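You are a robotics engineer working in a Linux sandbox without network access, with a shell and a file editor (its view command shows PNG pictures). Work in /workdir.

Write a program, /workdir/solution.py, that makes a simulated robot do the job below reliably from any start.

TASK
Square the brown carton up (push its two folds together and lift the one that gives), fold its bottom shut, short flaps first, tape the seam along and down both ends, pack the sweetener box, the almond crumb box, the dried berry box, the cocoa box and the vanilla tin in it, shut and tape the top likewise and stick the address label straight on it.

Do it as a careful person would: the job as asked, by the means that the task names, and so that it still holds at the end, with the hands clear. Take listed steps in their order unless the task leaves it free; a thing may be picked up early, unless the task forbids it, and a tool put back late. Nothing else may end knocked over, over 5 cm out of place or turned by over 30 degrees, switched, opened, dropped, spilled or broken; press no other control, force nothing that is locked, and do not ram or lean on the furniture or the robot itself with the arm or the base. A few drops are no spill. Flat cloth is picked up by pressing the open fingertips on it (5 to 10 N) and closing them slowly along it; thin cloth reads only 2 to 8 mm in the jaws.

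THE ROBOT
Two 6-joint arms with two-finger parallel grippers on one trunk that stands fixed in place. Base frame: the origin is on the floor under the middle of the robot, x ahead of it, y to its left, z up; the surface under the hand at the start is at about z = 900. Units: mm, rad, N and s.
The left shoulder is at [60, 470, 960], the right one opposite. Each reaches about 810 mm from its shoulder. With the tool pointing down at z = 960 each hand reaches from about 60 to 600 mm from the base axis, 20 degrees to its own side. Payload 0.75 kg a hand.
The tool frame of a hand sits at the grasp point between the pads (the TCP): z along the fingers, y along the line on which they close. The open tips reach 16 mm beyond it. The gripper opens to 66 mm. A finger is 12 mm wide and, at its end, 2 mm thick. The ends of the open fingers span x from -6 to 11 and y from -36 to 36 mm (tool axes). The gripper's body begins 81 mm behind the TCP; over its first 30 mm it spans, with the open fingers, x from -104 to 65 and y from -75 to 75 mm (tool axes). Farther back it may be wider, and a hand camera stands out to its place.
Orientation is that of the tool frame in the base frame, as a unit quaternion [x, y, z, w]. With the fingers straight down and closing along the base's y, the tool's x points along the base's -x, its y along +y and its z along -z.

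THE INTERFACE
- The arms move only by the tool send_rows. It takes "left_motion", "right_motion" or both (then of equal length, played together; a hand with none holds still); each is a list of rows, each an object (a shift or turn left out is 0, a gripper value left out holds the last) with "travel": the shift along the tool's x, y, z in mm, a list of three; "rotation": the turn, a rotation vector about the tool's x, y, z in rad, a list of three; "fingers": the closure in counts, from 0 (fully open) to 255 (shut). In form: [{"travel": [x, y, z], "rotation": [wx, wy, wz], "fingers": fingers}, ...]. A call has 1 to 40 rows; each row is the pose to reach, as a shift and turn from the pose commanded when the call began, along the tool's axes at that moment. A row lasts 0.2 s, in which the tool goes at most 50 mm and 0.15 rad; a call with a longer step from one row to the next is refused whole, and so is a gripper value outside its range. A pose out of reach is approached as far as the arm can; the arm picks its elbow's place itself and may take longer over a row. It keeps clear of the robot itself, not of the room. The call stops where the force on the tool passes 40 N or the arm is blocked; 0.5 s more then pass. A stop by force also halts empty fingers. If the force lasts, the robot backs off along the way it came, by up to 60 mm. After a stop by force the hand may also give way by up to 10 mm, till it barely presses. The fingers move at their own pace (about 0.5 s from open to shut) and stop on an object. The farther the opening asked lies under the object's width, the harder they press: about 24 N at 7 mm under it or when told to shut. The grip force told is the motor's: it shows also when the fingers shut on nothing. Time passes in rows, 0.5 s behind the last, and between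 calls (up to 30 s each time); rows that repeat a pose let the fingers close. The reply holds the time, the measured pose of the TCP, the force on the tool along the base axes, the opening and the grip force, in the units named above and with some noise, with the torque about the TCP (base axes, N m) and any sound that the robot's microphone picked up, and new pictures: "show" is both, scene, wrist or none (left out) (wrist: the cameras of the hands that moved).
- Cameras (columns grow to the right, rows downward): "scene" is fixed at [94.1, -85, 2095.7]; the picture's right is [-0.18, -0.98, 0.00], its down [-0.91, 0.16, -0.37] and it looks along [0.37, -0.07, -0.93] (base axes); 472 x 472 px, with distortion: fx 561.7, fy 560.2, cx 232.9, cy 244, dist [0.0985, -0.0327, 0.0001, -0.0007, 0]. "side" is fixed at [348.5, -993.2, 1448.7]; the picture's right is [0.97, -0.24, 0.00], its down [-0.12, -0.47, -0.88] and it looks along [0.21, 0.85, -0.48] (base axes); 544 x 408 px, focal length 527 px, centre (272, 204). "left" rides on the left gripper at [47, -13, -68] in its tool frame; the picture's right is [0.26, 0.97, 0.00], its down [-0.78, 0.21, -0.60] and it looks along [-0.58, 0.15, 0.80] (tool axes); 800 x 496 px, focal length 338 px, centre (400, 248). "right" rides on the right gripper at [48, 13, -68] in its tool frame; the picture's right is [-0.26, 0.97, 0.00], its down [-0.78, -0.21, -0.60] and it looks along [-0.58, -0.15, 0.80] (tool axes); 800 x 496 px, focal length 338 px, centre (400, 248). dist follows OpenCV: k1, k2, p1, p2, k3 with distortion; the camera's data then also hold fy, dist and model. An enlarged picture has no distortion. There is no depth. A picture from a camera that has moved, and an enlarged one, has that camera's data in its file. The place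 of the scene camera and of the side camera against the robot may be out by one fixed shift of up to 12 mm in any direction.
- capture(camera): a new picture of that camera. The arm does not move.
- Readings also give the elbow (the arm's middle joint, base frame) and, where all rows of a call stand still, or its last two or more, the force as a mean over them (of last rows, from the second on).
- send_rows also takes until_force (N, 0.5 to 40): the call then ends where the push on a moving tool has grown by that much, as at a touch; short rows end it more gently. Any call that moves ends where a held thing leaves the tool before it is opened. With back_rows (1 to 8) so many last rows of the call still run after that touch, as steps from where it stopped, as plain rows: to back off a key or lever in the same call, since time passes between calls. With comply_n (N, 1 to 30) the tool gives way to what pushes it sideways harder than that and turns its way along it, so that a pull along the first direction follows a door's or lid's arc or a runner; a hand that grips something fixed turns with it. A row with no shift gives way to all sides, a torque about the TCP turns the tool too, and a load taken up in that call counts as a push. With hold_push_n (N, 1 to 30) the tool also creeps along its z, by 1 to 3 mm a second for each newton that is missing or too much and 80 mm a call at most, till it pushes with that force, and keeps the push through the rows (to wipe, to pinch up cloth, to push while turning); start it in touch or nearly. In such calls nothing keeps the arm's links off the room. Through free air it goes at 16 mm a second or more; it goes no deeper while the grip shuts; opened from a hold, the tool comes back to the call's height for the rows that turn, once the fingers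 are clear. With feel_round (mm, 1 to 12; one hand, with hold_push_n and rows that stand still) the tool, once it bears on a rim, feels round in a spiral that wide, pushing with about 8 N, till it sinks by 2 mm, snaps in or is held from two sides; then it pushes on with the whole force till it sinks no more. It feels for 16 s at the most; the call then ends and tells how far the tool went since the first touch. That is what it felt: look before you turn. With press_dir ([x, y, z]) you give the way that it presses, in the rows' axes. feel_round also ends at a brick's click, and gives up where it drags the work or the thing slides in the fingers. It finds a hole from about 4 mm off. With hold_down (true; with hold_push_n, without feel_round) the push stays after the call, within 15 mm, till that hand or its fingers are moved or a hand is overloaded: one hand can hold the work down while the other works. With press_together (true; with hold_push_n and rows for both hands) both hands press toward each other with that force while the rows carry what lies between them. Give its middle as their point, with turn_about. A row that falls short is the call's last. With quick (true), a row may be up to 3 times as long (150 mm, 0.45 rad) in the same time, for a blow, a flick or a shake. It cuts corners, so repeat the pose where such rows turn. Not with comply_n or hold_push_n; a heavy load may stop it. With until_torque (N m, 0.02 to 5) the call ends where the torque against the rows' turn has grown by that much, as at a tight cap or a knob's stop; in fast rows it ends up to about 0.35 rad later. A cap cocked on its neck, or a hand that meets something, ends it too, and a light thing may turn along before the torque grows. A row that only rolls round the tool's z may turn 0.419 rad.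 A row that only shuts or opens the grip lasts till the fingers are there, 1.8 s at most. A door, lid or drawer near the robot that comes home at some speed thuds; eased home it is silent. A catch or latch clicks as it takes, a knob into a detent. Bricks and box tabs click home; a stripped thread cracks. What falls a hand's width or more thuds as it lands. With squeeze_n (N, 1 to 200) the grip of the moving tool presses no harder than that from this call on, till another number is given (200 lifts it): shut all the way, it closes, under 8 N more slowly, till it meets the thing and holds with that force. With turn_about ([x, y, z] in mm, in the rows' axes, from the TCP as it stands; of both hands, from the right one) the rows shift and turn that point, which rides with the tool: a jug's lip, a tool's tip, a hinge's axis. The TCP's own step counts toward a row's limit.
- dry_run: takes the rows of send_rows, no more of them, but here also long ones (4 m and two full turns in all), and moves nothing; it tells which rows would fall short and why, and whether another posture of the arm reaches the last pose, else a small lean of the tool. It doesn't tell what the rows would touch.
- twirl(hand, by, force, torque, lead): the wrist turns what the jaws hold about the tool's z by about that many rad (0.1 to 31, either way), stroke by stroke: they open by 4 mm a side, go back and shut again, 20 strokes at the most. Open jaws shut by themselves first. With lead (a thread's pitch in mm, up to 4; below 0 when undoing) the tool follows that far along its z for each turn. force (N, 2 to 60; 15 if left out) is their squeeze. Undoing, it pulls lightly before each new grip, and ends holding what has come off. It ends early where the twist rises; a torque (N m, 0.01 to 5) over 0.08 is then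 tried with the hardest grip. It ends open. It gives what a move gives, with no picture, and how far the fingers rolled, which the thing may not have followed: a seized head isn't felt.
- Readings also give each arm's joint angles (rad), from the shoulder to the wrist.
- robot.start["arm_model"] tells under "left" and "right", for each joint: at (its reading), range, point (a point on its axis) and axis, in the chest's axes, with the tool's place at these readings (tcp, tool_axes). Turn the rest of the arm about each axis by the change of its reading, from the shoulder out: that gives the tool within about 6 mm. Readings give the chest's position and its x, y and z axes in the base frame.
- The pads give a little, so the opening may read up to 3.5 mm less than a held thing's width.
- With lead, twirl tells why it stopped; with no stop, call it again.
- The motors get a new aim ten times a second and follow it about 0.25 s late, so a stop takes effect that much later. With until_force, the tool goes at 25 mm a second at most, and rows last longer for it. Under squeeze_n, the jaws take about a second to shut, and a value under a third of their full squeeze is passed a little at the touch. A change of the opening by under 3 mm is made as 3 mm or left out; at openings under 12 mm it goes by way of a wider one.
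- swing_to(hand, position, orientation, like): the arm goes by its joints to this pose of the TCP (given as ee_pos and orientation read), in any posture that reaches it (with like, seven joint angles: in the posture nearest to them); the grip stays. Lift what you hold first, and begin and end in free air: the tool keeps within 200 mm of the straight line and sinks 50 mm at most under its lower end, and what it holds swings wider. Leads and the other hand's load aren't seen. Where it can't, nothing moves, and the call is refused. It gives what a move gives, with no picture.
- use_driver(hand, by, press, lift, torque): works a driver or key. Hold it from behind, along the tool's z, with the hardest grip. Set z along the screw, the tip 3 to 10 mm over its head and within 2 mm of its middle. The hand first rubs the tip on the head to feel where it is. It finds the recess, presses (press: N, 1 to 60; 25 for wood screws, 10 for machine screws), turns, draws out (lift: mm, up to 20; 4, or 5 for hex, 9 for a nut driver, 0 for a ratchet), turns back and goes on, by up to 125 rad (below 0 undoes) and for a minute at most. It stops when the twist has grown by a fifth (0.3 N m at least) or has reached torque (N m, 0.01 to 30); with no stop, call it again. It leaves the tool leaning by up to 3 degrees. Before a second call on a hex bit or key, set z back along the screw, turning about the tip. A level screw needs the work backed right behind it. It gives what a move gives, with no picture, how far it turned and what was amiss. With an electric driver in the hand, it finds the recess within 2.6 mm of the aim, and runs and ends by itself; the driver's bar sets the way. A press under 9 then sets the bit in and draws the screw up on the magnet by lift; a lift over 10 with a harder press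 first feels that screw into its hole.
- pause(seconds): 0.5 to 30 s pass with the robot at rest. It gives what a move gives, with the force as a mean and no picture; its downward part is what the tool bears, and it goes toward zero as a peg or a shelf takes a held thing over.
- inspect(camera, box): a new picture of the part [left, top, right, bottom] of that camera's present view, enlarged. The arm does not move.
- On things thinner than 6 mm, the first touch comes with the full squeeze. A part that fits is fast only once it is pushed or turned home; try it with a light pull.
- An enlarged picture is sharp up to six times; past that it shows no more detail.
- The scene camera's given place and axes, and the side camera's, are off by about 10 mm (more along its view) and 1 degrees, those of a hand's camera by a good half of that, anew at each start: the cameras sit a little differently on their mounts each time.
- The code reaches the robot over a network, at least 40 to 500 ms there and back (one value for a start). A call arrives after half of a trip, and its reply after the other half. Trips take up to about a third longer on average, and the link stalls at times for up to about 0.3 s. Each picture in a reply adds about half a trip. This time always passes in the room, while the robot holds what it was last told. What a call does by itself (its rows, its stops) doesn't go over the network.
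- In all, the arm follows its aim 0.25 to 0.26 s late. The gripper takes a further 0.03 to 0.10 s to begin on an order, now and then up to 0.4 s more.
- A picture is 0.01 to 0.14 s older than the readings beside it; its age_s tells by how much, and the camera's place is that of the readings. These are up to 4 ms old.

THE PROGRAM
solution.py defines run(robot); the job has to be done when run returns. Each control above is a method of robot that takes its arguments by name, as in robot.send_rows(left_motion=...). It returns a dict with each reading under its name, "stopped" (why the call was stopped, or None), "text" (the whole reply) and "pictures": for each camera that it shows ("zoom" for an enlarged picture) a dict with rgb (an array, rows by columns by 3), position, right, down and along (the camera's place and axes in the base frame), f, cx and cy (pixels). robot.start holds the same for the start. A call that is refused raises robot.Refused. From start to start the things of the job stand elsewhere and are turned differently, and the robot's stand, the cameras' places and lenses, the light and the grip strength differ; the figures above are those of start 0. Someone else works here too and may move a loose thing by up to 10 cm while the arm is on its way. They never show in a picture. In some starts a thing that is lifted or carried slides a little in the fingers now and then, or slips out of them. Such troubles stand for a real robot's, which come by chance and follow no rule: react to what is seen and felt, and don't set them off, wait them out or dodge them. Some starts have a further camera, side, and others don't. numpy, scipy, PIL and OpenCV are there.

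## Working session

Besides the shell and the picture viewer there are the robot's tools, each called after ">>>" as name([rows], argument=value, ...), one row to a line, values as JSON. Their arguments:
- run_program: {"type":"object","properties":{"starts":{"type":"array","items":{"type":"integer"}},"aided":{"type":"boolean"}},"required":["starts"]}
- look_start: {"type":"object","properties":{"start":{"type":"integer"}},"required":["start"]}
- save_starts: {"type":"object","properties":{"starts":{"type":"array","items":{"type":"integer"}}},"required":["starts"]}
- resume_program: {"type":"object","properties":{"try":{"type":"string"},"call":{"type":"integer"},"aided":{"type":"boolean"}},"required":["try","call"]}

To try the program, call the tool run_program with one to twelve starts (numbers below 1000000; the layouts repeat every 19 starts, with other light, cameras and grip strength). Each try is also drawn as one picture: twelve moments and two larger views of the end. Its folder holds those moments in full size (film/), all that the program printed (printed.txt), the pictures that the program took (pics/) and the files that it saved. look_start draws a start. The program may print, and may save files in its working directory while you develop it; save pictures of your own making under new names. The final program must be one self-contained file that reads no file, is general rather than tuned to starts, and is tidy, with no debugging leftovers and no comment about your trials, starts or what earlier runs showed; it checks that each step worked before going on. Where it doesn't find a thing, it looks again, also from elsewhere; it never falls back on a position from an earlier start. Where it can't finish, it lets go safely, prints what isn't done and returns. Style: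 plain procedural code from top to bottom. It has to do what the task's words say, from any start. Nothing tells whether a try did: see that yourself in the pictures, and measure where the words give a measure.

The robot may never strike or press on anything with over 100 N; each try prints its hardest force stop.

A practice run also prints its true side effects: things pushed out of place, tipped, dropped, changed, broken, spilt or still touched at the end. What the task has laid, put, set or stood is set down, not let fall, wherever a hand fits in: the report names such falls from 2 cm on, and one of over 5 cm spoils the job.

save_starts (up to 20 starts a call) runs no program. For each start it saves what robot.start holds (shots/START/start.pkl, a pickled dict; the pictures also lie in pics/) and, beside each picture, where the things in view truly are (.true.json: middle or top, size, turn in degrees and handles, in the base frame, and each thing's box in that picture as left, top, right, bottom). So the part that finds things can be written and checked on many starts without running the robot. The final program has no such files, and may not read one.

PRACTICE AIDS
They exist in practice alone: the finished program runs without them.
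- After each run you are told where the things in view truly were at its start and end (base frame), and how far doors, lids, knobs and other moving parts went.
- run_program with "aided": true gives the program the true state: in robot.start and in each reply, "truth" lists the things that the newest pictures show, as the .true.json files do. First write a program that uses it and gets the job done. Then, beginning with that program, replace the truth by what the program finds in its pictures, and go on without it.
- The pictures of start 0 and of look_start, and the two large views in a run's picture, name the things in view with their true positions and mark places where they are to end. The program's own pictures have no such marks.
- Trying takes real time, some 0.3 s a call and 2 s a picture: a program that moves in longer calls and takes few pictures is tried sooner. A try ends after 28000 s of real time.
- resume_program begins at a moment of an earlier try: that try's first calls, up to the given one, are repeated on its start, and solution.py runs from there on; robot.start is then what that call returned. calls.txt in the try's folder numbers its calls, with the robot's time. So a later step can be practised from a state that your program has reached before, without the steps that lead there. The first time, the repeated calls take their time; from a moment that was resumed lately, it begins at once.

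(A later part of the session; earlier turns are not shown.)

```bash
cd /workdir && ls && wc -l src/*.py dev/*.py && cat src/e_tape.py
```

```text
dev
mont.py
pics
runs
shots
show_truth.py
solution.py
src
start0
   432 src/a_base.py
    70 src/b_world.py
   496 src/d_steps.py
   192 src/e_tape.py
   204 src/f_pack.py
    58 src/g_label.py
     4 dev/c16.py
     7 dev/cams.py
    63 dev/devlib.py
    77 dev/dry.py
    13 dev/e1.py
    13 dev/e10.py
    13 dev/e11.py
    21 dev/e12.py
     7 dev/e13.py
     4 dev/e14.py
    17 dev/e15.py
     9 dev/e16.py
    13 dev/e17.py
    13 dev/e18.py
    21 dev/e19.py
    16 dev/e2.py
    13 dev/e20.py
    19 dev/e21.py
    13 dev/e22.py
    11 dev/e23.py
    18 dev/e3.py
    12 dev/e4.py
    33 dev/e5.py
    29 dev/e6.py
    20 dev/e7.py
    23 dev/e8.py
    21 dev/e9.py
    15 dev/fit_k.py
    22 dev/fit_sag.py
    31 dev/g0.py
    50 dev/g1.py
    10 dev/gunerr.py
    22 dev/h1.py
    14 dev/h2.py
     8 dev/h3.py
    15 dev/hm.py
    12 dev/k1.py
   240 dev/lib.py
   147 dev/lib0.py
    10 dev/mk.py
    32 dev/opt_pack.py
    16 dev/opt_tape.py
    17 dev/orth2.py
    16 dev/ortho.py
    15 dev/r1.py
    28 dev/sim.py
    20 dev/tp.py
    15 dev/tp2.py
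    11 dev/tp3.py
    27 dev/tp4.py
    12 dev/tp5.py
    86 dev/truth.py
     1 dev/u.py
     9 dev/vshow.py
     7 dev/x1.py
  2883 total
# ---------------------------------------------------------------- taping

GRIP = aim(0, 46, 180)                             # the right hand's axes in the gun's frame
UPRIGHT = vec([0, 0, -1], [0, -1, 0], [-1, 0, 0])  # the upright gun's axes in the carton's frame
HOLDING_FORCE = 21.0
LEFT_LEAN, RIGHT_LEAN = -72, 44   # how the gun leans on the carton's ends


def at_handle(gun, rise=0):
    return at(gun, *HANDLE) + rise * UP, gun[1] @ GRIP


def graspable(gun):
    """The gun's frame, turned about the handle as far as the wrist's range demands."""
    for turn in (0, -4, 4, -8, 8, -12, 12):
        turned = at(gun, *HANDLE) - gun[1] @ rz(turn) @ HANDLE, gun[1] @ rz(turn)
        if all(reachable('right', *at_handle(turned, rise)) for rise in (0, 150)):
            return turned
    raise Failed('the tape gun is out of reach')


def take_gun():
    for _ in range(3):
        S['gun'] = gun = graspable(see_gun())
        swing(right=(*at_handle(gun, 150), OPEN))
        move(right=at_handle(gun, 55))
        settle('right')
        dev_wrist('right', 'gun')  #D
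        move(speed=12, right=at_handle(gun))
        settle('right')
        jaws('right', 0)
        rep('right', 'gun'); tell('gun')  #D
        if holds('right', 22.5):
            S['right'].update(lever=GRIP.T @ (ROLLER - HANDLE), centre=GRIP.T @ (ROLL / 2 - HANDLE), weight=GUN_WEIGHT)
            move(speed=20, right=at_handle(gun, 150))
            rep('right', 'lifted'); tell('gun')  #D
            if holds('right', 22.5):
                return
        S['right'].update(EMPTY)
        move(right=[(*goal('right')[:2], OPEN), at_handle(gun, 150)])
        park('right')
    raise Failed('the tape gun could not be taken')


def put_gun_back():
    swing(speed=35, right=at_handle(S['gun'], 210))
    move(right=at_handle(S['gun'], 40))
    move(speed=8, right=at_handle(S['gun'], 6))
    S['right'].update(EMPTY)
    move(speed=4, right=at_handle(S['gun'], 2))
    rep('right', 'gun down'); tell('gun')  #D
    jaws('right', OPEN)
    move(speed=20, right=at_handle(S['gun'], 150))
    tell('gun', 'left')  #D
    park('right')


def roller_at(along, height, lean, press=(0, 0), across=0):
    """The right hand with the gun's roller at a place in the carton's frame, pressing along and up.

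    The gun gives in the fingers under that force, so the hand turns on by as much.
    """
    force, held, axes = vec(0, *press), S['held'][lean > 20], S['carton'][1]
    moment = np.cross(rx(lean) @ UPRIGHT @ (ROLLER - HANDLE), force)[0]
    p = at(S['carton'], across, along, height) - axes @ rx(lean) @ UPRIGHT @ held[1].T @ at(held, *ROLLER)
    return p, axes @ rx(lean + moment * GUN_GIVE) @ UPRIGHT @ held[1].T, 0, axes @ force


def find_roller(end):
    """Holds the gun as for the lid and as for the right end, and looks how it sits in the hand each time."""
    lid = LID[end]
    S['held'] = [(-GRIP.T @ HANDLE, GRIP.T)] * 2
    swing(speed=35, right=roller_at(-220, lid + 70, 10))
    for k, place in enumerate(((-165, lid + 30, 0), (-160, lid - 20, RIGHT_LEAN))):
        move(right=roller_at(*place))
        (tips, R), (origin, axes) = where('right'), S['held'][k]
        origin, axes = see_held_gun((tips + R @ origin, R @ axes))
        S['held'][k:] = [((origin - tips) @ R, R.T @ axes)] * (2 - k)
        print('   held', GRIP @ at(S['held'][k], *ROLLER) + HANDLE - ROLLER, np.degrees(rotvec(GRIP @ S['held'][k][1])))  #D


def roll(*steps, speed=7):
    """Takes the roller through some places, and gives how many lengths of tape were heard to come off."""
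    before = S['heard'].count('rip')
    move(speed=speed, spin=5, keep_trim=True, right=[roller_at(*step) for step in steps])
    dev_roller(steps[-1])  #D
    require(holds('right', 25), 'the tape gun slipped')
    return S['heard'].count('rip') - before


def stick_on(along, height, lean, direction):
    """Presses the roller on harder and harder until the tape sticks, and gives the force to roll on with."""
    for newtons in (1.5, 3, 4.5, 6, 7.5):
        press = vec(direction) * newtons
        if roll((along, height, lean, press), speed=6):
            return vec(direction) * (newtons + 1)
    print('   no rip')  #D
    return press * 0.7


def land_on_lid(along, height, lean):
    """Lowers the roller till it bears on the lid, and gives the height at which it does."""
    for height in np.arange(height + 14, height - 35, -5):
        if roll((along, height, lean)) or lag('right')[2] > 6:
            return height + lag('right')[2]
    raise Failed('the tape gun missed the lid')


def hold_seam(end):
    """Presses both long flaps shut near the left end, with a finger of the left hand on each."""
    point, R = at(S['carton'], 0, 72, LID[end]), S['carton'][1] @ aim(-90, 33)
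    swing(left=above('left', (point, R, 56), 100))
    move(speed=15, left=(point + 58 * UP, R))
    settle('left', within=3)
    move(speed=7, left=[(point + 36 * UP, R), (point + 5 * UP, R, 56, -9 * UP), (point + 8 * UP, R, 36, -12 * UP)])
    press_down('left', HOLDING_FORCE)
    rel('left', 'seam'); cart()  #D


def hold_far_flap(end):
    """Moves the left hand out of the gun's way, to press on the far flap."""
    point, R = at(S['carton'], 54, 65, LID[end] + 3), S['carton'][1] @ aim(-134, 31, 84)
    move(speed=12, left=[(where('left')[0], *goal('left')[1:3]), (where('left')[0] + 25 * UP, goal('left')[1], 0)])
    cart('let go')  #D
    move(speed=20, spin=8, left=[(at(S['carton'], 30, 95, LID[end] + 35), S['carton'][1] @ aim(-105, 35, 45)),
                                 (point + 20 * UP, R)])
    settle('left', within=3)
    move(speed=7, left=[(point + 4 * UP, R), (point + 4 * UP, R, 0, -8 * UP)])
    press_down('left', HOLDING_FORCE)
    rel('left', 'far flap'); cart()  #D


def lay_tape(end):
    """Rolls the tape up the right end, along the seam and down the left end, and cuts it there."""
    lid, wall, top = LID[end], HALF_LENGTH + CARD / 2 + ROLLER_RADIUS, LID[end] + ROLLER_RADIUS
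    down, up = LEFT_LEAN, RIGHT_LEAN
    if not S.get('resumed'):  #D
        move(speed=15, right=roller_at(-wall - 18, lid - 46, up))
        settle('right', within=3)
        hold_seam(end)
        ckpt('hover' + end)  #D
    S['heard'].clear()
    for up, newtons in ((44, 4.5), (30, 4), (18, 3.5)):
        roll((-wall - 14, lid - 36, up))
        press = (newtons, 0)
        for height in (-36, -26, -16, -6, 3):
            roll((-wall, lid + height, up, press))
        if 'rip' in S['heard']:
            break
        roll((-wall - 14, lid + 3, up))
    roll((-wall + 2, lid + 12, up, press / 2))
    roll((-wall + 14, top + 14, up - 8))
    roll((-wall + 24, top + 16, 6), speed=12)
    top = land_on_lid(-wall + 24, top, 6)
    press = stick_on(-wall + 24, top, 6, (0, -1))
    for along in (-70, -40, -10, 15):
        roll((along, top, 0, press))
        top += lag('right')[2] / 2
    snap('side', at(S['carton'], 0, 0, lid), 190, end + '_a')  #D
    require(S['heard'].count('rip') >= 3, 'the tape did not stick')
    hold_far_flap(end)
    for along, lean in ((45, -4), (75, -8), (wall - 20, -12)):
        roll((along, top, lean, press))
    ckpt('edge' + end)  #D
    roll((wall - 8, top, -20, press / 2))
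    roll((wall + 2, lid + 14, -35), (wall + 8, lid + 6, down), speed=10)
    roll((wall + 6, lid - 14, down))
    press = stick_on(wall, lid - 14, down, (-1, 0))
    roll((wall, lid - 34, down, press))
    roll((wall, lid - 54, down, press))
    ckpt('cut' + end)  #D
    for lean in (-48, -40, -33, -26, -20, -14):
        roll((wall, lid - 54, lean, (-3, 0)), speed=12)
        if 'snap' in S['heard']:
            break
    print('   heard', S['heard'])  #D
    move(speed=10, right=roller_at(wall + 25, lid - 54, lean))
    move(speed=20, right=[roller_at(wall + 25, lid + 45, -25, across=-25), roller_at(-60, lid + 70, 0)])
    lift_off('left', 60)
    cart('taped')  #D
    park('left')
    require('snap' in S['heard'], 'the tape was not cut')


def tape(end):
    bring_to(S['bench'], end, 90, 53)
    take_gun()
    find_roller(end)
    ckpt('gun' + end)  #D
    lay_tape(end)
    put_gun_back()
    dev_show(end, 'taped')  #D
```

```bash
cd /workdir && cat src/a_base.py src/b_world.py
```

```text
"""Makes up the brown carton, packs it, tapes it and labels it.

Units are mm, degrees and seconds; joint angles are in rad.
A frame is (origin, axes). The carton's frame has its origin on the table under the
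carton's middle, and the axes: across (away from the robot), along (to the left), up.
A hand's pose is (point between the fingertips, tool axes[, opening of the jaws[, force that it exerts]]).
"""
import itertools
import re

import cv2
import numpy as np
from scipy.optimize import least_squares
from scipy.spatial.transform import Rotation

S = {}  # the robot, its last readings and what is known of the scene


class Failed(Exception):
    """A step could not be done."""


# ---------------------------------------------------------------- geometry

def vec(*a):
    return np.array(a if len(a) > 1 else a[0], float)


X, Y, UP = np.eye(3)
norm = np.linalg.norm


def unit(v):
    return v / norm(v)


def sin(deg):
    return np.sin(np.radians(deg))


def cos(deg):
    return np.cos(np.radians(deg))


def rx(deg):
    c, s = cos(deg), sin(deg)
    return vec([1, 0, 0], [0, c, -s], [0, s, c])


def ry(deg):
    c, s = cos(deg), sin(deg)
    return vec([c, 0, s], [0, 1, 0], [-s, 0, c])


def rz(deg):
    c, s = cos(deg), sin(deg)
    return vec([c, -s, 0], [s, c, 0], [0, 0, 1])


def rot(v):
    return Rotation.from_rotvec(v).as_matrix()


def rotvec(R):
    return Rotation.from_matrix(R).as_rotvec()


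def heading(v):
    return np.degrees(np.arctan2(v[1], v[0]))


def wrap(deg, period=360):
    return (deg + period / 2) % period - period / 2


def aim(azimuth, dip, roll=0):
    """Tool axes for fingers that point that way; at roll 0 the jaws close level."""
    return rz(azimuth) @ ry(90 + dip) @ rz(roll)


def at(frame, *local):
    return frame[0] + frame[1] @ vec(*local)


def local(frame, p):
    return (p - frame[0]) @ frame[1]


# ---------------------------------------------------------------- the arms

SHOULDER = {'left': vec(60, 470, 960), 'right': vec(60, -470, 960)}
MIRROR = {'left': -1, 'right': 1}
UPPER_ARM, FOREARM, HAND, ELBOW_OFFSET = 305.94, 300.0, 216.0, 0.1974
TIP = 16.0       # fingertips beyond the TCP
REACH = 596.0    # shoulder to wrist
OPEN = 66.0
Q_LOW = vec(-3.02, -1.78, 0.06, -3.02, 0.03, -3.02)
Q_HIGH = vec(3.02, 1.19, 3.07, 3.02, 2.17, 3.02)
FRICTION = vec(.0045, .008, .008, .0024, .003, .005)  # how far each joint trails its command
STIFFNESS = vec(75, 180, 180, 68, 45, 23) * 1000      # N mm a rad
NO_FORCE = np.zeros(3)
EMPTY = {'lever': np.zeros(3), 'weight': 0, 'centre': np.zeros(3)}  # where a hand presses, and its load


def forward(hand, q):
    """Fingertips, tool axes, elbow and wrist for six joint angles."""
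    d, m = np.degrees(q), MIRROR[hand]
    base = rz(m * d[0])
    fore = base @ ry(d[1] + d[2])
    R = fore @ rz(m * d[3]) @ ry(d[4]) @ rz(m * d[5])
    elbow = SHOULDER[hand] + base @ ry(np.degrees(q[1] + ELBOW_OFFSET))[:, 2] * UPPER_ARM
    wrist = elbow + fore[:, 2] * FOREARM
    return wrist + R[:, 2] * HAND, R, elbow, wrist


def inverse(hand, p, R):
    """Joint angles for a pose, or None."""
    d, m = p - R[:, 2] * HAND - SHOULDER[hand], MIRROR[hand]
    far = norm(d)
    if not 60 < far < UPPER_ARM + FOREARM - 1:
        return None
    turn, lean = np.arctan2(d[1], d[0]), np.arccos(d[2] / far)
    a = np.arccos((UPPER_ARM**2 + far**2 - FOREARM**2) / (2 * UPPER_ARM * far))
    b = np.arccos((FOREARM**2 + far**2 - UPPER_ARM**2) / (2 * FOREARM * far))
    M = (rz(np.degrees(turn)) @ ry(np.degrees(lean + b))).T @ R
    q = vec(m * turn, lean - a - ELBOW_OFFSET, a + b + ELBOW_OFFSET,
            m * np.arctan2(M[1, 2], M[0, 2]), np.arccos(np.clip(M[2, 2], -1, 1)),
            m * np.arctan2(M[2, 1], -M[2, 0]))
    return q if (q > Q_LOW).all() and (q < Q_HIGH).all() else None


def stretch(hand, p, R):
    return norm(p - R[:, 2] * HAND - SHOULDER[hand])


def reachable(hand, p, R, *_):
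    return stretch(hand, p, R) <= REACH and inverse(hand, p, R) is not None


def within_reach(hand, p, R):
    """The tool axes, leaned about the fingertips as far as the arm's length demands."""
    if stretch(hand, p, R) <= REACH:
        return R
    d = p - SHOULDER[hand]
    allowed = np.arccos(np.clip((d @ d + HAND**2 - REACH**2) / (2 * HAND * norm(d)), -1, 1))
    return rot(unit(np.cross(R[:, 2], d)) * (np.arccos(R[:, 2] @ unit(d)) - allowed)) @ R


def sag(hand, q):
    """How far the joints give under the arm's own weight."""
    _, R, elbow, wrist = forward(hand, q)
    out = vec(np.cos(q[0]), MIRROR[hand] * np.sin(q[0]), 0)
    upper, fore = (elbow - SHOULDER[hand]) @ out / 300, (wrist - elbow) @ out / 300
    tool, moment = R[:, 2] @ out, np.cross(UP, R[:, 2])
    pitch_axis = R @ rz(-MIRROR[hand] * np.degrees(q[5]))[:, 1]
    return vec(0, .0164 * upper + .0097 * fore + .0047 * tool, .011 * fore - .002 * tool,
               .015 * MIRROR[hand] * moment @ unit(wrist - elbow), .005 * moment @ pitch_axis, 0)


def give(hand, q, force, lever):
    """How far the joints give when a point of the tool exerts a force."""
    def point(angles):
        tip, R = forward(hand, angles)[:2]
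        return tip + R @ lever

    if not force.any():
        return 0
    return vec([(point(q + step) - point(q)) @ force for step in np.eye(6) * 1e-4]) / 1e-4 / STIFFNESS


# ---------------------------------------------------------------- clearance

def hand_points(hand, opening):
    """Points on the hand's surface (x, y, z from the fingertips, radius) in tool axes."""
    points = []
    for side in (-1, 1):
        for back in (0, 12, 24, 36, 52, 68):
            wide, thick = 6 + .34 * back, 2 + .36 * back
            points += [(x, side * (opening / 2 + y), -back, 0)
                       for x in (-wide, 0, wide) for y in (0, thick)]
    points += [(x, y, z, 0) for x in (-22, 22) for y in range(-75, 76, 15) for z in (-94, -124)]
    points += [(x, y, z, 0) for x in (-104, -80, -55) for y in (-22, 0, 22) for z in (-114, -156)]
    points += [(55, 15 * MIRROR[hand], -92, 16), (35, 15 * MIRROR[hand], -102, 8)]
    return vec(points + [(0, 0, z, 35) for z in (-151, -181, -216)])


def block(centre, axes, size):
    return vec(centre), axes, vec(size) / 2


def distance(points, thing):
    centre, axes, half = thing
    d = np.abs((points[:, :3] - centre) @ axes) - half
    return (norm(np.maximum(d, 0), axis=1) + np.minimum(d.max(1), 0) - points[:, 3]).min()


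def clearance(hand, p, R, opening, things):
    """The least distance between the hand in that pose and some blocks."""
    points = hand_points(hand, opening)
    points[:, :3] = p + points[:, :3] @ R.T
    return min((distance(points, t) for t in things), default=99.)


# ---------------------------------------------------------------- motion

def note(reply):
    """Keeps the readings of a reply, and what was heard."""
    S['calls'] += 1  #D
    S['read'].update(reply)
    S['heard'] += [word.strip() for word in (reply.get('heard') or '').split(',') if word]
    dev_note(reply)  #D
    return reply


def where(hand):
    R = Rotation.from_quat(S['read'][hand + '_orientation']).as_matrix()
    return vec(S['read'][hand + '_ee_pos']) + R[:, 2] * TIP, R


def width(hand):
    return S['read'][hand + '_grip_width']


def goal(hand):
    return S[hand]['goal']


def lag(hand):
    """From where the fingertips, or the point of the tool that they hold, are told to be to where they are."""
    return where(hand)[0] - goal(hand)[0] + (where(hand)[1] - goal(hand)[1]) @ S[hand]['lever']


def restart_arm(hand):
    """Takes a free arm's state from its readings."""
    q = np.delete(vec(S['read'][hand + '_joint angles']), 2)
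    arm = S.setdefault(hand, {'goal': (None, None, width(hand)), **EMPTY})
    arm.update(goal=(*where(hand), arm['goal'][2], NO_FORCE), sent=forward(hand, q - sag(hand, q))[:2],
               q=q, slack=np.zeros(6), trim=np.zeros(6))


def in_full(pose, last):
    """A pose with the last opening and with no force, unless it gives them."""
    return (*pose, *(last[2], NO_FORCE)[len(pose) - 2:])


def between(a, b, t):
    """The pose at the share t of the way from a to b."""
    return (a[0] + (b[0] - a[0]) * t, a[1] @ rot(rotvec(a[1].T @ b[1]) * t),
            *(u + (v - u) * t for u, v in zip(a[2:], b[2:])))


def rows_needed(a, b, speed, spin):
    turn = np.degrees(norm(rotvec(a[1].T @ b[1])))
    harder = norm(b[3] - a[3]) if len(a) > 3 else 0
    return max(1, int(np.ceil(max(norm(b[0] - a[0]) / speed, turn / spin, harder / 1.5) - 1e-6)))


def commands(hand, path, keep_trim):
    """What to tell the arm so that it follows the path despite sag, friction and the force that it exerts."""
    arm, out = dict(S[hand]), []
    for pose in path:
        p, R, opening, force = in_full(pose, arm['goal'])
        if not keep_trim:
            moved = norm(p - arm['goal'][0]) / 200 + norm(rotvec(R.T @ arm['goal'][1]))
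            arm['trim'] = arm['trim'] * np.exp(-moved)
        R = within_reach(hand, p, R)
        aimed = p + arm['trim'][:3]
        q = inverse(hand, aimed, within_reach(hand, aimed, rot(arm['trim'][3:]) @ R))
        if q is None or np.abs(q - arm['q']).max() > 1.2:
            dev_reach(hand, p, R, q, arm['q'])  #D
            raise Failed(f'the {hand} hand cannot reach {p.round()}')
        arm['slack'] = np.clip(arm['slack'] + 2 * (q - arm['q']) / FRICTION, -1, 1)
        arm['q'], arm['goal'] = q, (p, R, opening, force)
        told = (q - sag(hand, q) + FRICTION * arm['slack'] + give(hand, q, force, arm['lever'])
                + give(hand, q, arm['weight'] * UP, arm['centre']))
        out.append((*forward(hand, told)[:2], opening))
    return out, arm


def row(start, pose):
    tcp, tcp0 = pose[0] - pose[1][:, 2] * TIP, start[0] - start[1][:, 2] * TIP
    return {'travel': ((tcp - tcp0) @ start[1]).tolist(),
            'rotation': rotvec(start[1].T @ pose[1]).tolist(),
            'fingers': int(round(255 * (1 - np.clip(pose[2] / OPEN, 0, 1))))}


def play(paths, keep_trim=False, stops=3):
    """Runs equally long lists of poses, one for each moving hand. It goes on after so many stops."""
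    planned = {h: commands(h, path, keep_trim) for h, path in paths.items()}
    dev_path(paths)  #D
    poses, places = {h: [(*S[h]['sent'], planned[h][0][0][2])] for h in paths}, []
    for place, step in enumerate(zip(*(planned[h][0] for h in paths))):
        n = max(rows_needed(poses[h][-1], pose, 46, 8.4) for h, pose in zip(paths, step))
        places += [place] * n
        for h, pose in zip(paths, step):
            last = poses[h][-1]
            poses[h] += [between(last, pose, k / n) for k in range(1, n + 1)]
    done, size = 0, int(np.ceil(len(places) / np.ceil(len(places) / 40)))
    while done < len(places):
        end = min(len(places), done + size)
        for h in paths:
            for k in range(done + 1, end + 1):
                if norm(rotvec(poses[h][done][1].T @ poses[h][k][1])) > 2.8:
                    end = min(end, k - 1)
        motion = {h + '_motion': [row(poses[h][done], pose) for pose in poses[h][done + 1:end + 1]]
                  for h in paths}
        for h in paths:
            S[h] = {**planned[h][1], 'sent': poses[h][end][:2]}
        reply = note(S['robot'].send_rows(**motion))
        if reply.get('stopped'):
            found = re.search(r'row (\d+)', reply['stopped'])
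            place = places[min(done + int(found[1]), end) - 1 if found else done]
            return go_on({h: path[place:] for h, path in paths.items()}, reply['stopped'], keep_trim, stops)
        if 'out of reach' in reply['text']:
            for h in paths:
                restart_arm(h)
            raise Failed('a pose was out of reach')
        done = end


def go_on(rest, why, keep_trim, stops):
    """Plays the rest of a motion after a stop, at which both hands' commands fell back to their readings."""
    length = len(next(iter(rest.values())))
    paths = {h: rest.get(h, [goal(h)] * length) for h in SHOULDER}
    for h in SHOULDER:
        trim = S[h]['trim']
        restart_arm(h)
        S[h].update(sent=where(h), trim=trim)
    slipped = 'left the tool' in why
    if not (slipped or stops):
        raise Failed('the arm was stopped')
    for h in SHOULDER:
        poses = [goal(h)] + [in_full(pose, goal(h)) for pose in paths[h]]
        paths[h] = [between(a, b, (k + 1) / n) for a, b, n in zip(poses, poses[1:], [5, 3, 2] + [1] * length)
                    for k in range(n)]
    play(paths, keep_trim, stops - (not slipped))


def move(speed=30, spin=7, keep_trim=False, **ways):
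    """Moves hands together through a pose or a list of poses, at mm and degrees a row."""
    ways = {h: way if isinstance(way, list) else [way] for h, way in ways.items()}
    paths, last = {h: [] for h in ways}, {h: goal(h) for h in ways}
    for i in range(max(map(len, ways.values()))):
        to = {h: in_full(way[min(i, len(way) - 1)], last[h]) for h, way in ways.items()}
        n = max(rows_needed(last[h], to[h], speed, spin) for h in ways)
        for h in ways:
            paths[h] += [between(last[h], to[h], k / n) for k in range(1, n + 1)]
        last = to
    play(paths, keep_trim)


def together(steps):
    """Each hand's list of poses, from steps that give a pose for each hand."""
    steps = list(steps)
    return {h: [step[h] for step in steps] for h in steps[0]}


def shifted(hand, offset):
    return goal(hand)[0] + offset, *goal(hand)[1:3]


def above(hand, pose, rise):
    """A pose that much higher, and nearer to the shoulder where the arm would be at full stretch."""
    p, R = pose[0] + rise * UP, pose[1]
    inward = unit((SHOULDER[hand] - p) * (1, 1, 0))
    while stretch(hand, p, R) > max(REACH - rise / 4, 560):
        p = p + 2 * inward
    return p, R, *pose[2:3]


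def lift_off(hand, rise, speed=18):
    """Takes the pressure off a hand, where it is, and raises it."""
    pose = where(hand)[0], *goal(hand)[1:3]
    move(speed=speed, **{hand: [above(hand, pose, up) for up in (4, 16, rise)]})


def jaws(hand, opening):
    """Opens or shuts the jaws and gives the width that they come to."""
    p, R, _, force = goal(hand)
    play({hand: [(p, R, opening, force)]}, True)
    return width(hand)


def wait(seconds):
    note(S['robot'].pause(seconds=seconds))


def settle(*hands, within=1.2):
    """Trims the commands until free hands are where they are told to be."""
    for _ in range(3):
        off = [h for h in hands if within < norm(lag(h)) < 25 + norm(S[h]['lever']) / 10]
        if not off:
            return
        for h in off:
            error = np.concatenate([where(h)[0] - goal(h)[0], rotvec(where(h)[1] @ goal(h)[1].T)])
            S[h]['trim'] = S[h]['trim'] - 0.8 * error
        play({h: [goal(h)] for h in off}, True)


def lower_until_stopped(hand, most, step=5):
    """Lowers a hand until it stays behind its command, and gives its fingertips' height."""
    for _ in range(int(np.ceil(most / step))):
        move(speed=step, keep_trim=True, **{hand: shifted(hand, -step * UP)})
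        if lag(hand)[2] > 4.5:
            return where(hand)[0][2]
    raise Failed(f'the {hand} hand met nothing below it')


def press_down(hand, newtons):
    """Presses on what is just under the fingertips, and gives their height."""
    for _ in range(3):
        p, R, opening, force = goal(hand)
        move(speed=6, keep_trim=True, **{hand: (p + UP * lag(hand)[2] * force.any(), R, opening, -newtons * UP)})
        if abs(lag(hand)[2]) < 4:
            break
    return where(hand)[0][2]


def joint_path(hand, pose):
    """Poses on the way to one far off, with the joints turning evenly."""
    p, R, opening, _ = in_full(pose, goal(hand))
    q0, q1 = S[hand]['q'], inverse(hand, p, within_reach(hand, p, R))
    if q1 is None:
        dev_reach(hand, p, R, q1, q0)  #D
        raise Failed(f'the {hand} hand cannot reach {p.round()}')
    n = int(np.abs(q1 - q0).max() / 0.15) + 2
    return [(*forward(hand, q0 + (q1 - q0) * k / n)[:2], opening) for k in range(1, n + 1)]


def swing(speed=44, **poses):
    """Brings hands to far poses through free air."""
    move(speed=speed, spin=8.2, **{h: joint_path(h, pose) for h, pose in poses.items()})
# ---------------------------------------------------------------- the things

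TABLE = 900.0
WALL, FLAP, CARD = 96.0, 72.0, 3.0
LONG_WALL, SHORT_WALL = 210.0, 145.0    # from fold to fold
HALF_LENGTH, HALF_WIDTH = 107.0, 74.0   # from the carton's middle to the middle of its walls
LID = {'bottom': 171.0, 'top': 101.0}   # height of that end of the carton while it is up
LONG_HINGE, SHORT_HINGE = -1.5, -5.5    # the hinges' heights against that
FLOOR = 7.0
FLAT_REACH = WALL / 2 + FLAP            # from the flat carton's middle line to its flaps' edges
FLAT_HALF = (LONG_WALL + SHORT_WALL) / 2

# Length, width and height of each item, and its place in the carton (across, along).
ITEMS = {'sweetener box': (vec(85, 48, 36), (31, -50)),
         'almond crumb box': (vec(85, 48, 36), (31, 50)),
         'dried berry box': (vec(62, 42, 34), (-36, -63)),
         'cocoa box': (vec(62, 42, 34), (-36, 63)),
         'vanilla tin': (vec(43, 43, 40), (-36, 0))}
BOARD = vec(300, 320, 14)
LABEL = vec(114, 76)
LABEL_HEIGHT = 89.0

# The tape gun's frame: x from the handle to the roller, z along the roller.
ROLL, ROLL_RADIUS = vec(37, 9, 0), 54.0
ROLLER, ROLLER_RADIUS = vec(141.5, -50.4, 0), 12.0
HANDLE = vec(-39, -18.6, -21)
GUN_HEIGHT, GUN_WEIGHT = 29.0, 2.7
GUN_GIVE = 0.008   # degrees by which it turns in the fingers for each N mm


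def flat_frame(x, y, azimuth, z=TABLE):
    return vec(x, y, z), rz(azimuth)


def standing(frame, size, *offset):
    """A block that stands on a frame's origin, or at an offset from it."""
    return block(at(frame, *(offset or (0, 0, 0))) + UP * size[2] / 2, frame[1], size)


def on_flap(half, hinge, angle, radius, outside=0):
    """Distance from the carton's middle, and height, of a point of a flap bent inward."""
    return (half - radius * sin(angle) + outside * cos(angle),
            hinge + radius * cos(angle) + outside * sin(angle))


def carton_blocks(end, short, long):
    """The carton's walls, and its upper flaps at these angles."""
    frame, blocks = S['carton'], []
    for turn, half, length, hinge, angle in ((0, HALF_WIDTH, HALF_LENGTH, LONG_HINGE, long),
                                             (90, HALF_LENGTH, HALF_WIDTH, SHORT_HINGE, short)):
        for axes in (frame[1] @ rz(turn), frame[1] @ rz(turn + 180)):
            top = LID[end] + hinge
            out, up = on_flap(half, top, angle, FLAP / 2)
            blocks += [standing((frame[0], axes), (CARD, 2 * length, top), half, 0, 0),
                       block(at((frame[0], axes), out, 0, up), axes @ ry(-angle), (CARD, 2 * length, FLAP))]
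    return blocks


def surroundings(but=None):
    """The table, the things behind the board and the things of the job beside the carton, as blocks."""
    behind = vec(S['board'][0][0] + BOARD[0] / 2 + 25, 0, TABLE), ry(30)
    return [block((S['edge'] + 500, 0, TABLE - 50), np.eye(3), (1000, 3000, 100)),
            block(at(behind, 50, 0, 150), behind[1], (100, 3000, 400)),
            standing(S['board'], BOARD),
            standing(S['label'], (120, 118, LABEL_HEIGHT), 26, 0, -LABEL_HEIGHT),
            block(S['label'][0], S['label'][1], (*LABEL, 4)),
            standing(S['gun'], (307, 125, 2 * GUN_HEIGHT), 0, 0, -GUN_HEIGHT),
            *(standing(S[name], size) for name, (size, _) in ITEMS.items() if name != but and name in S)]
```

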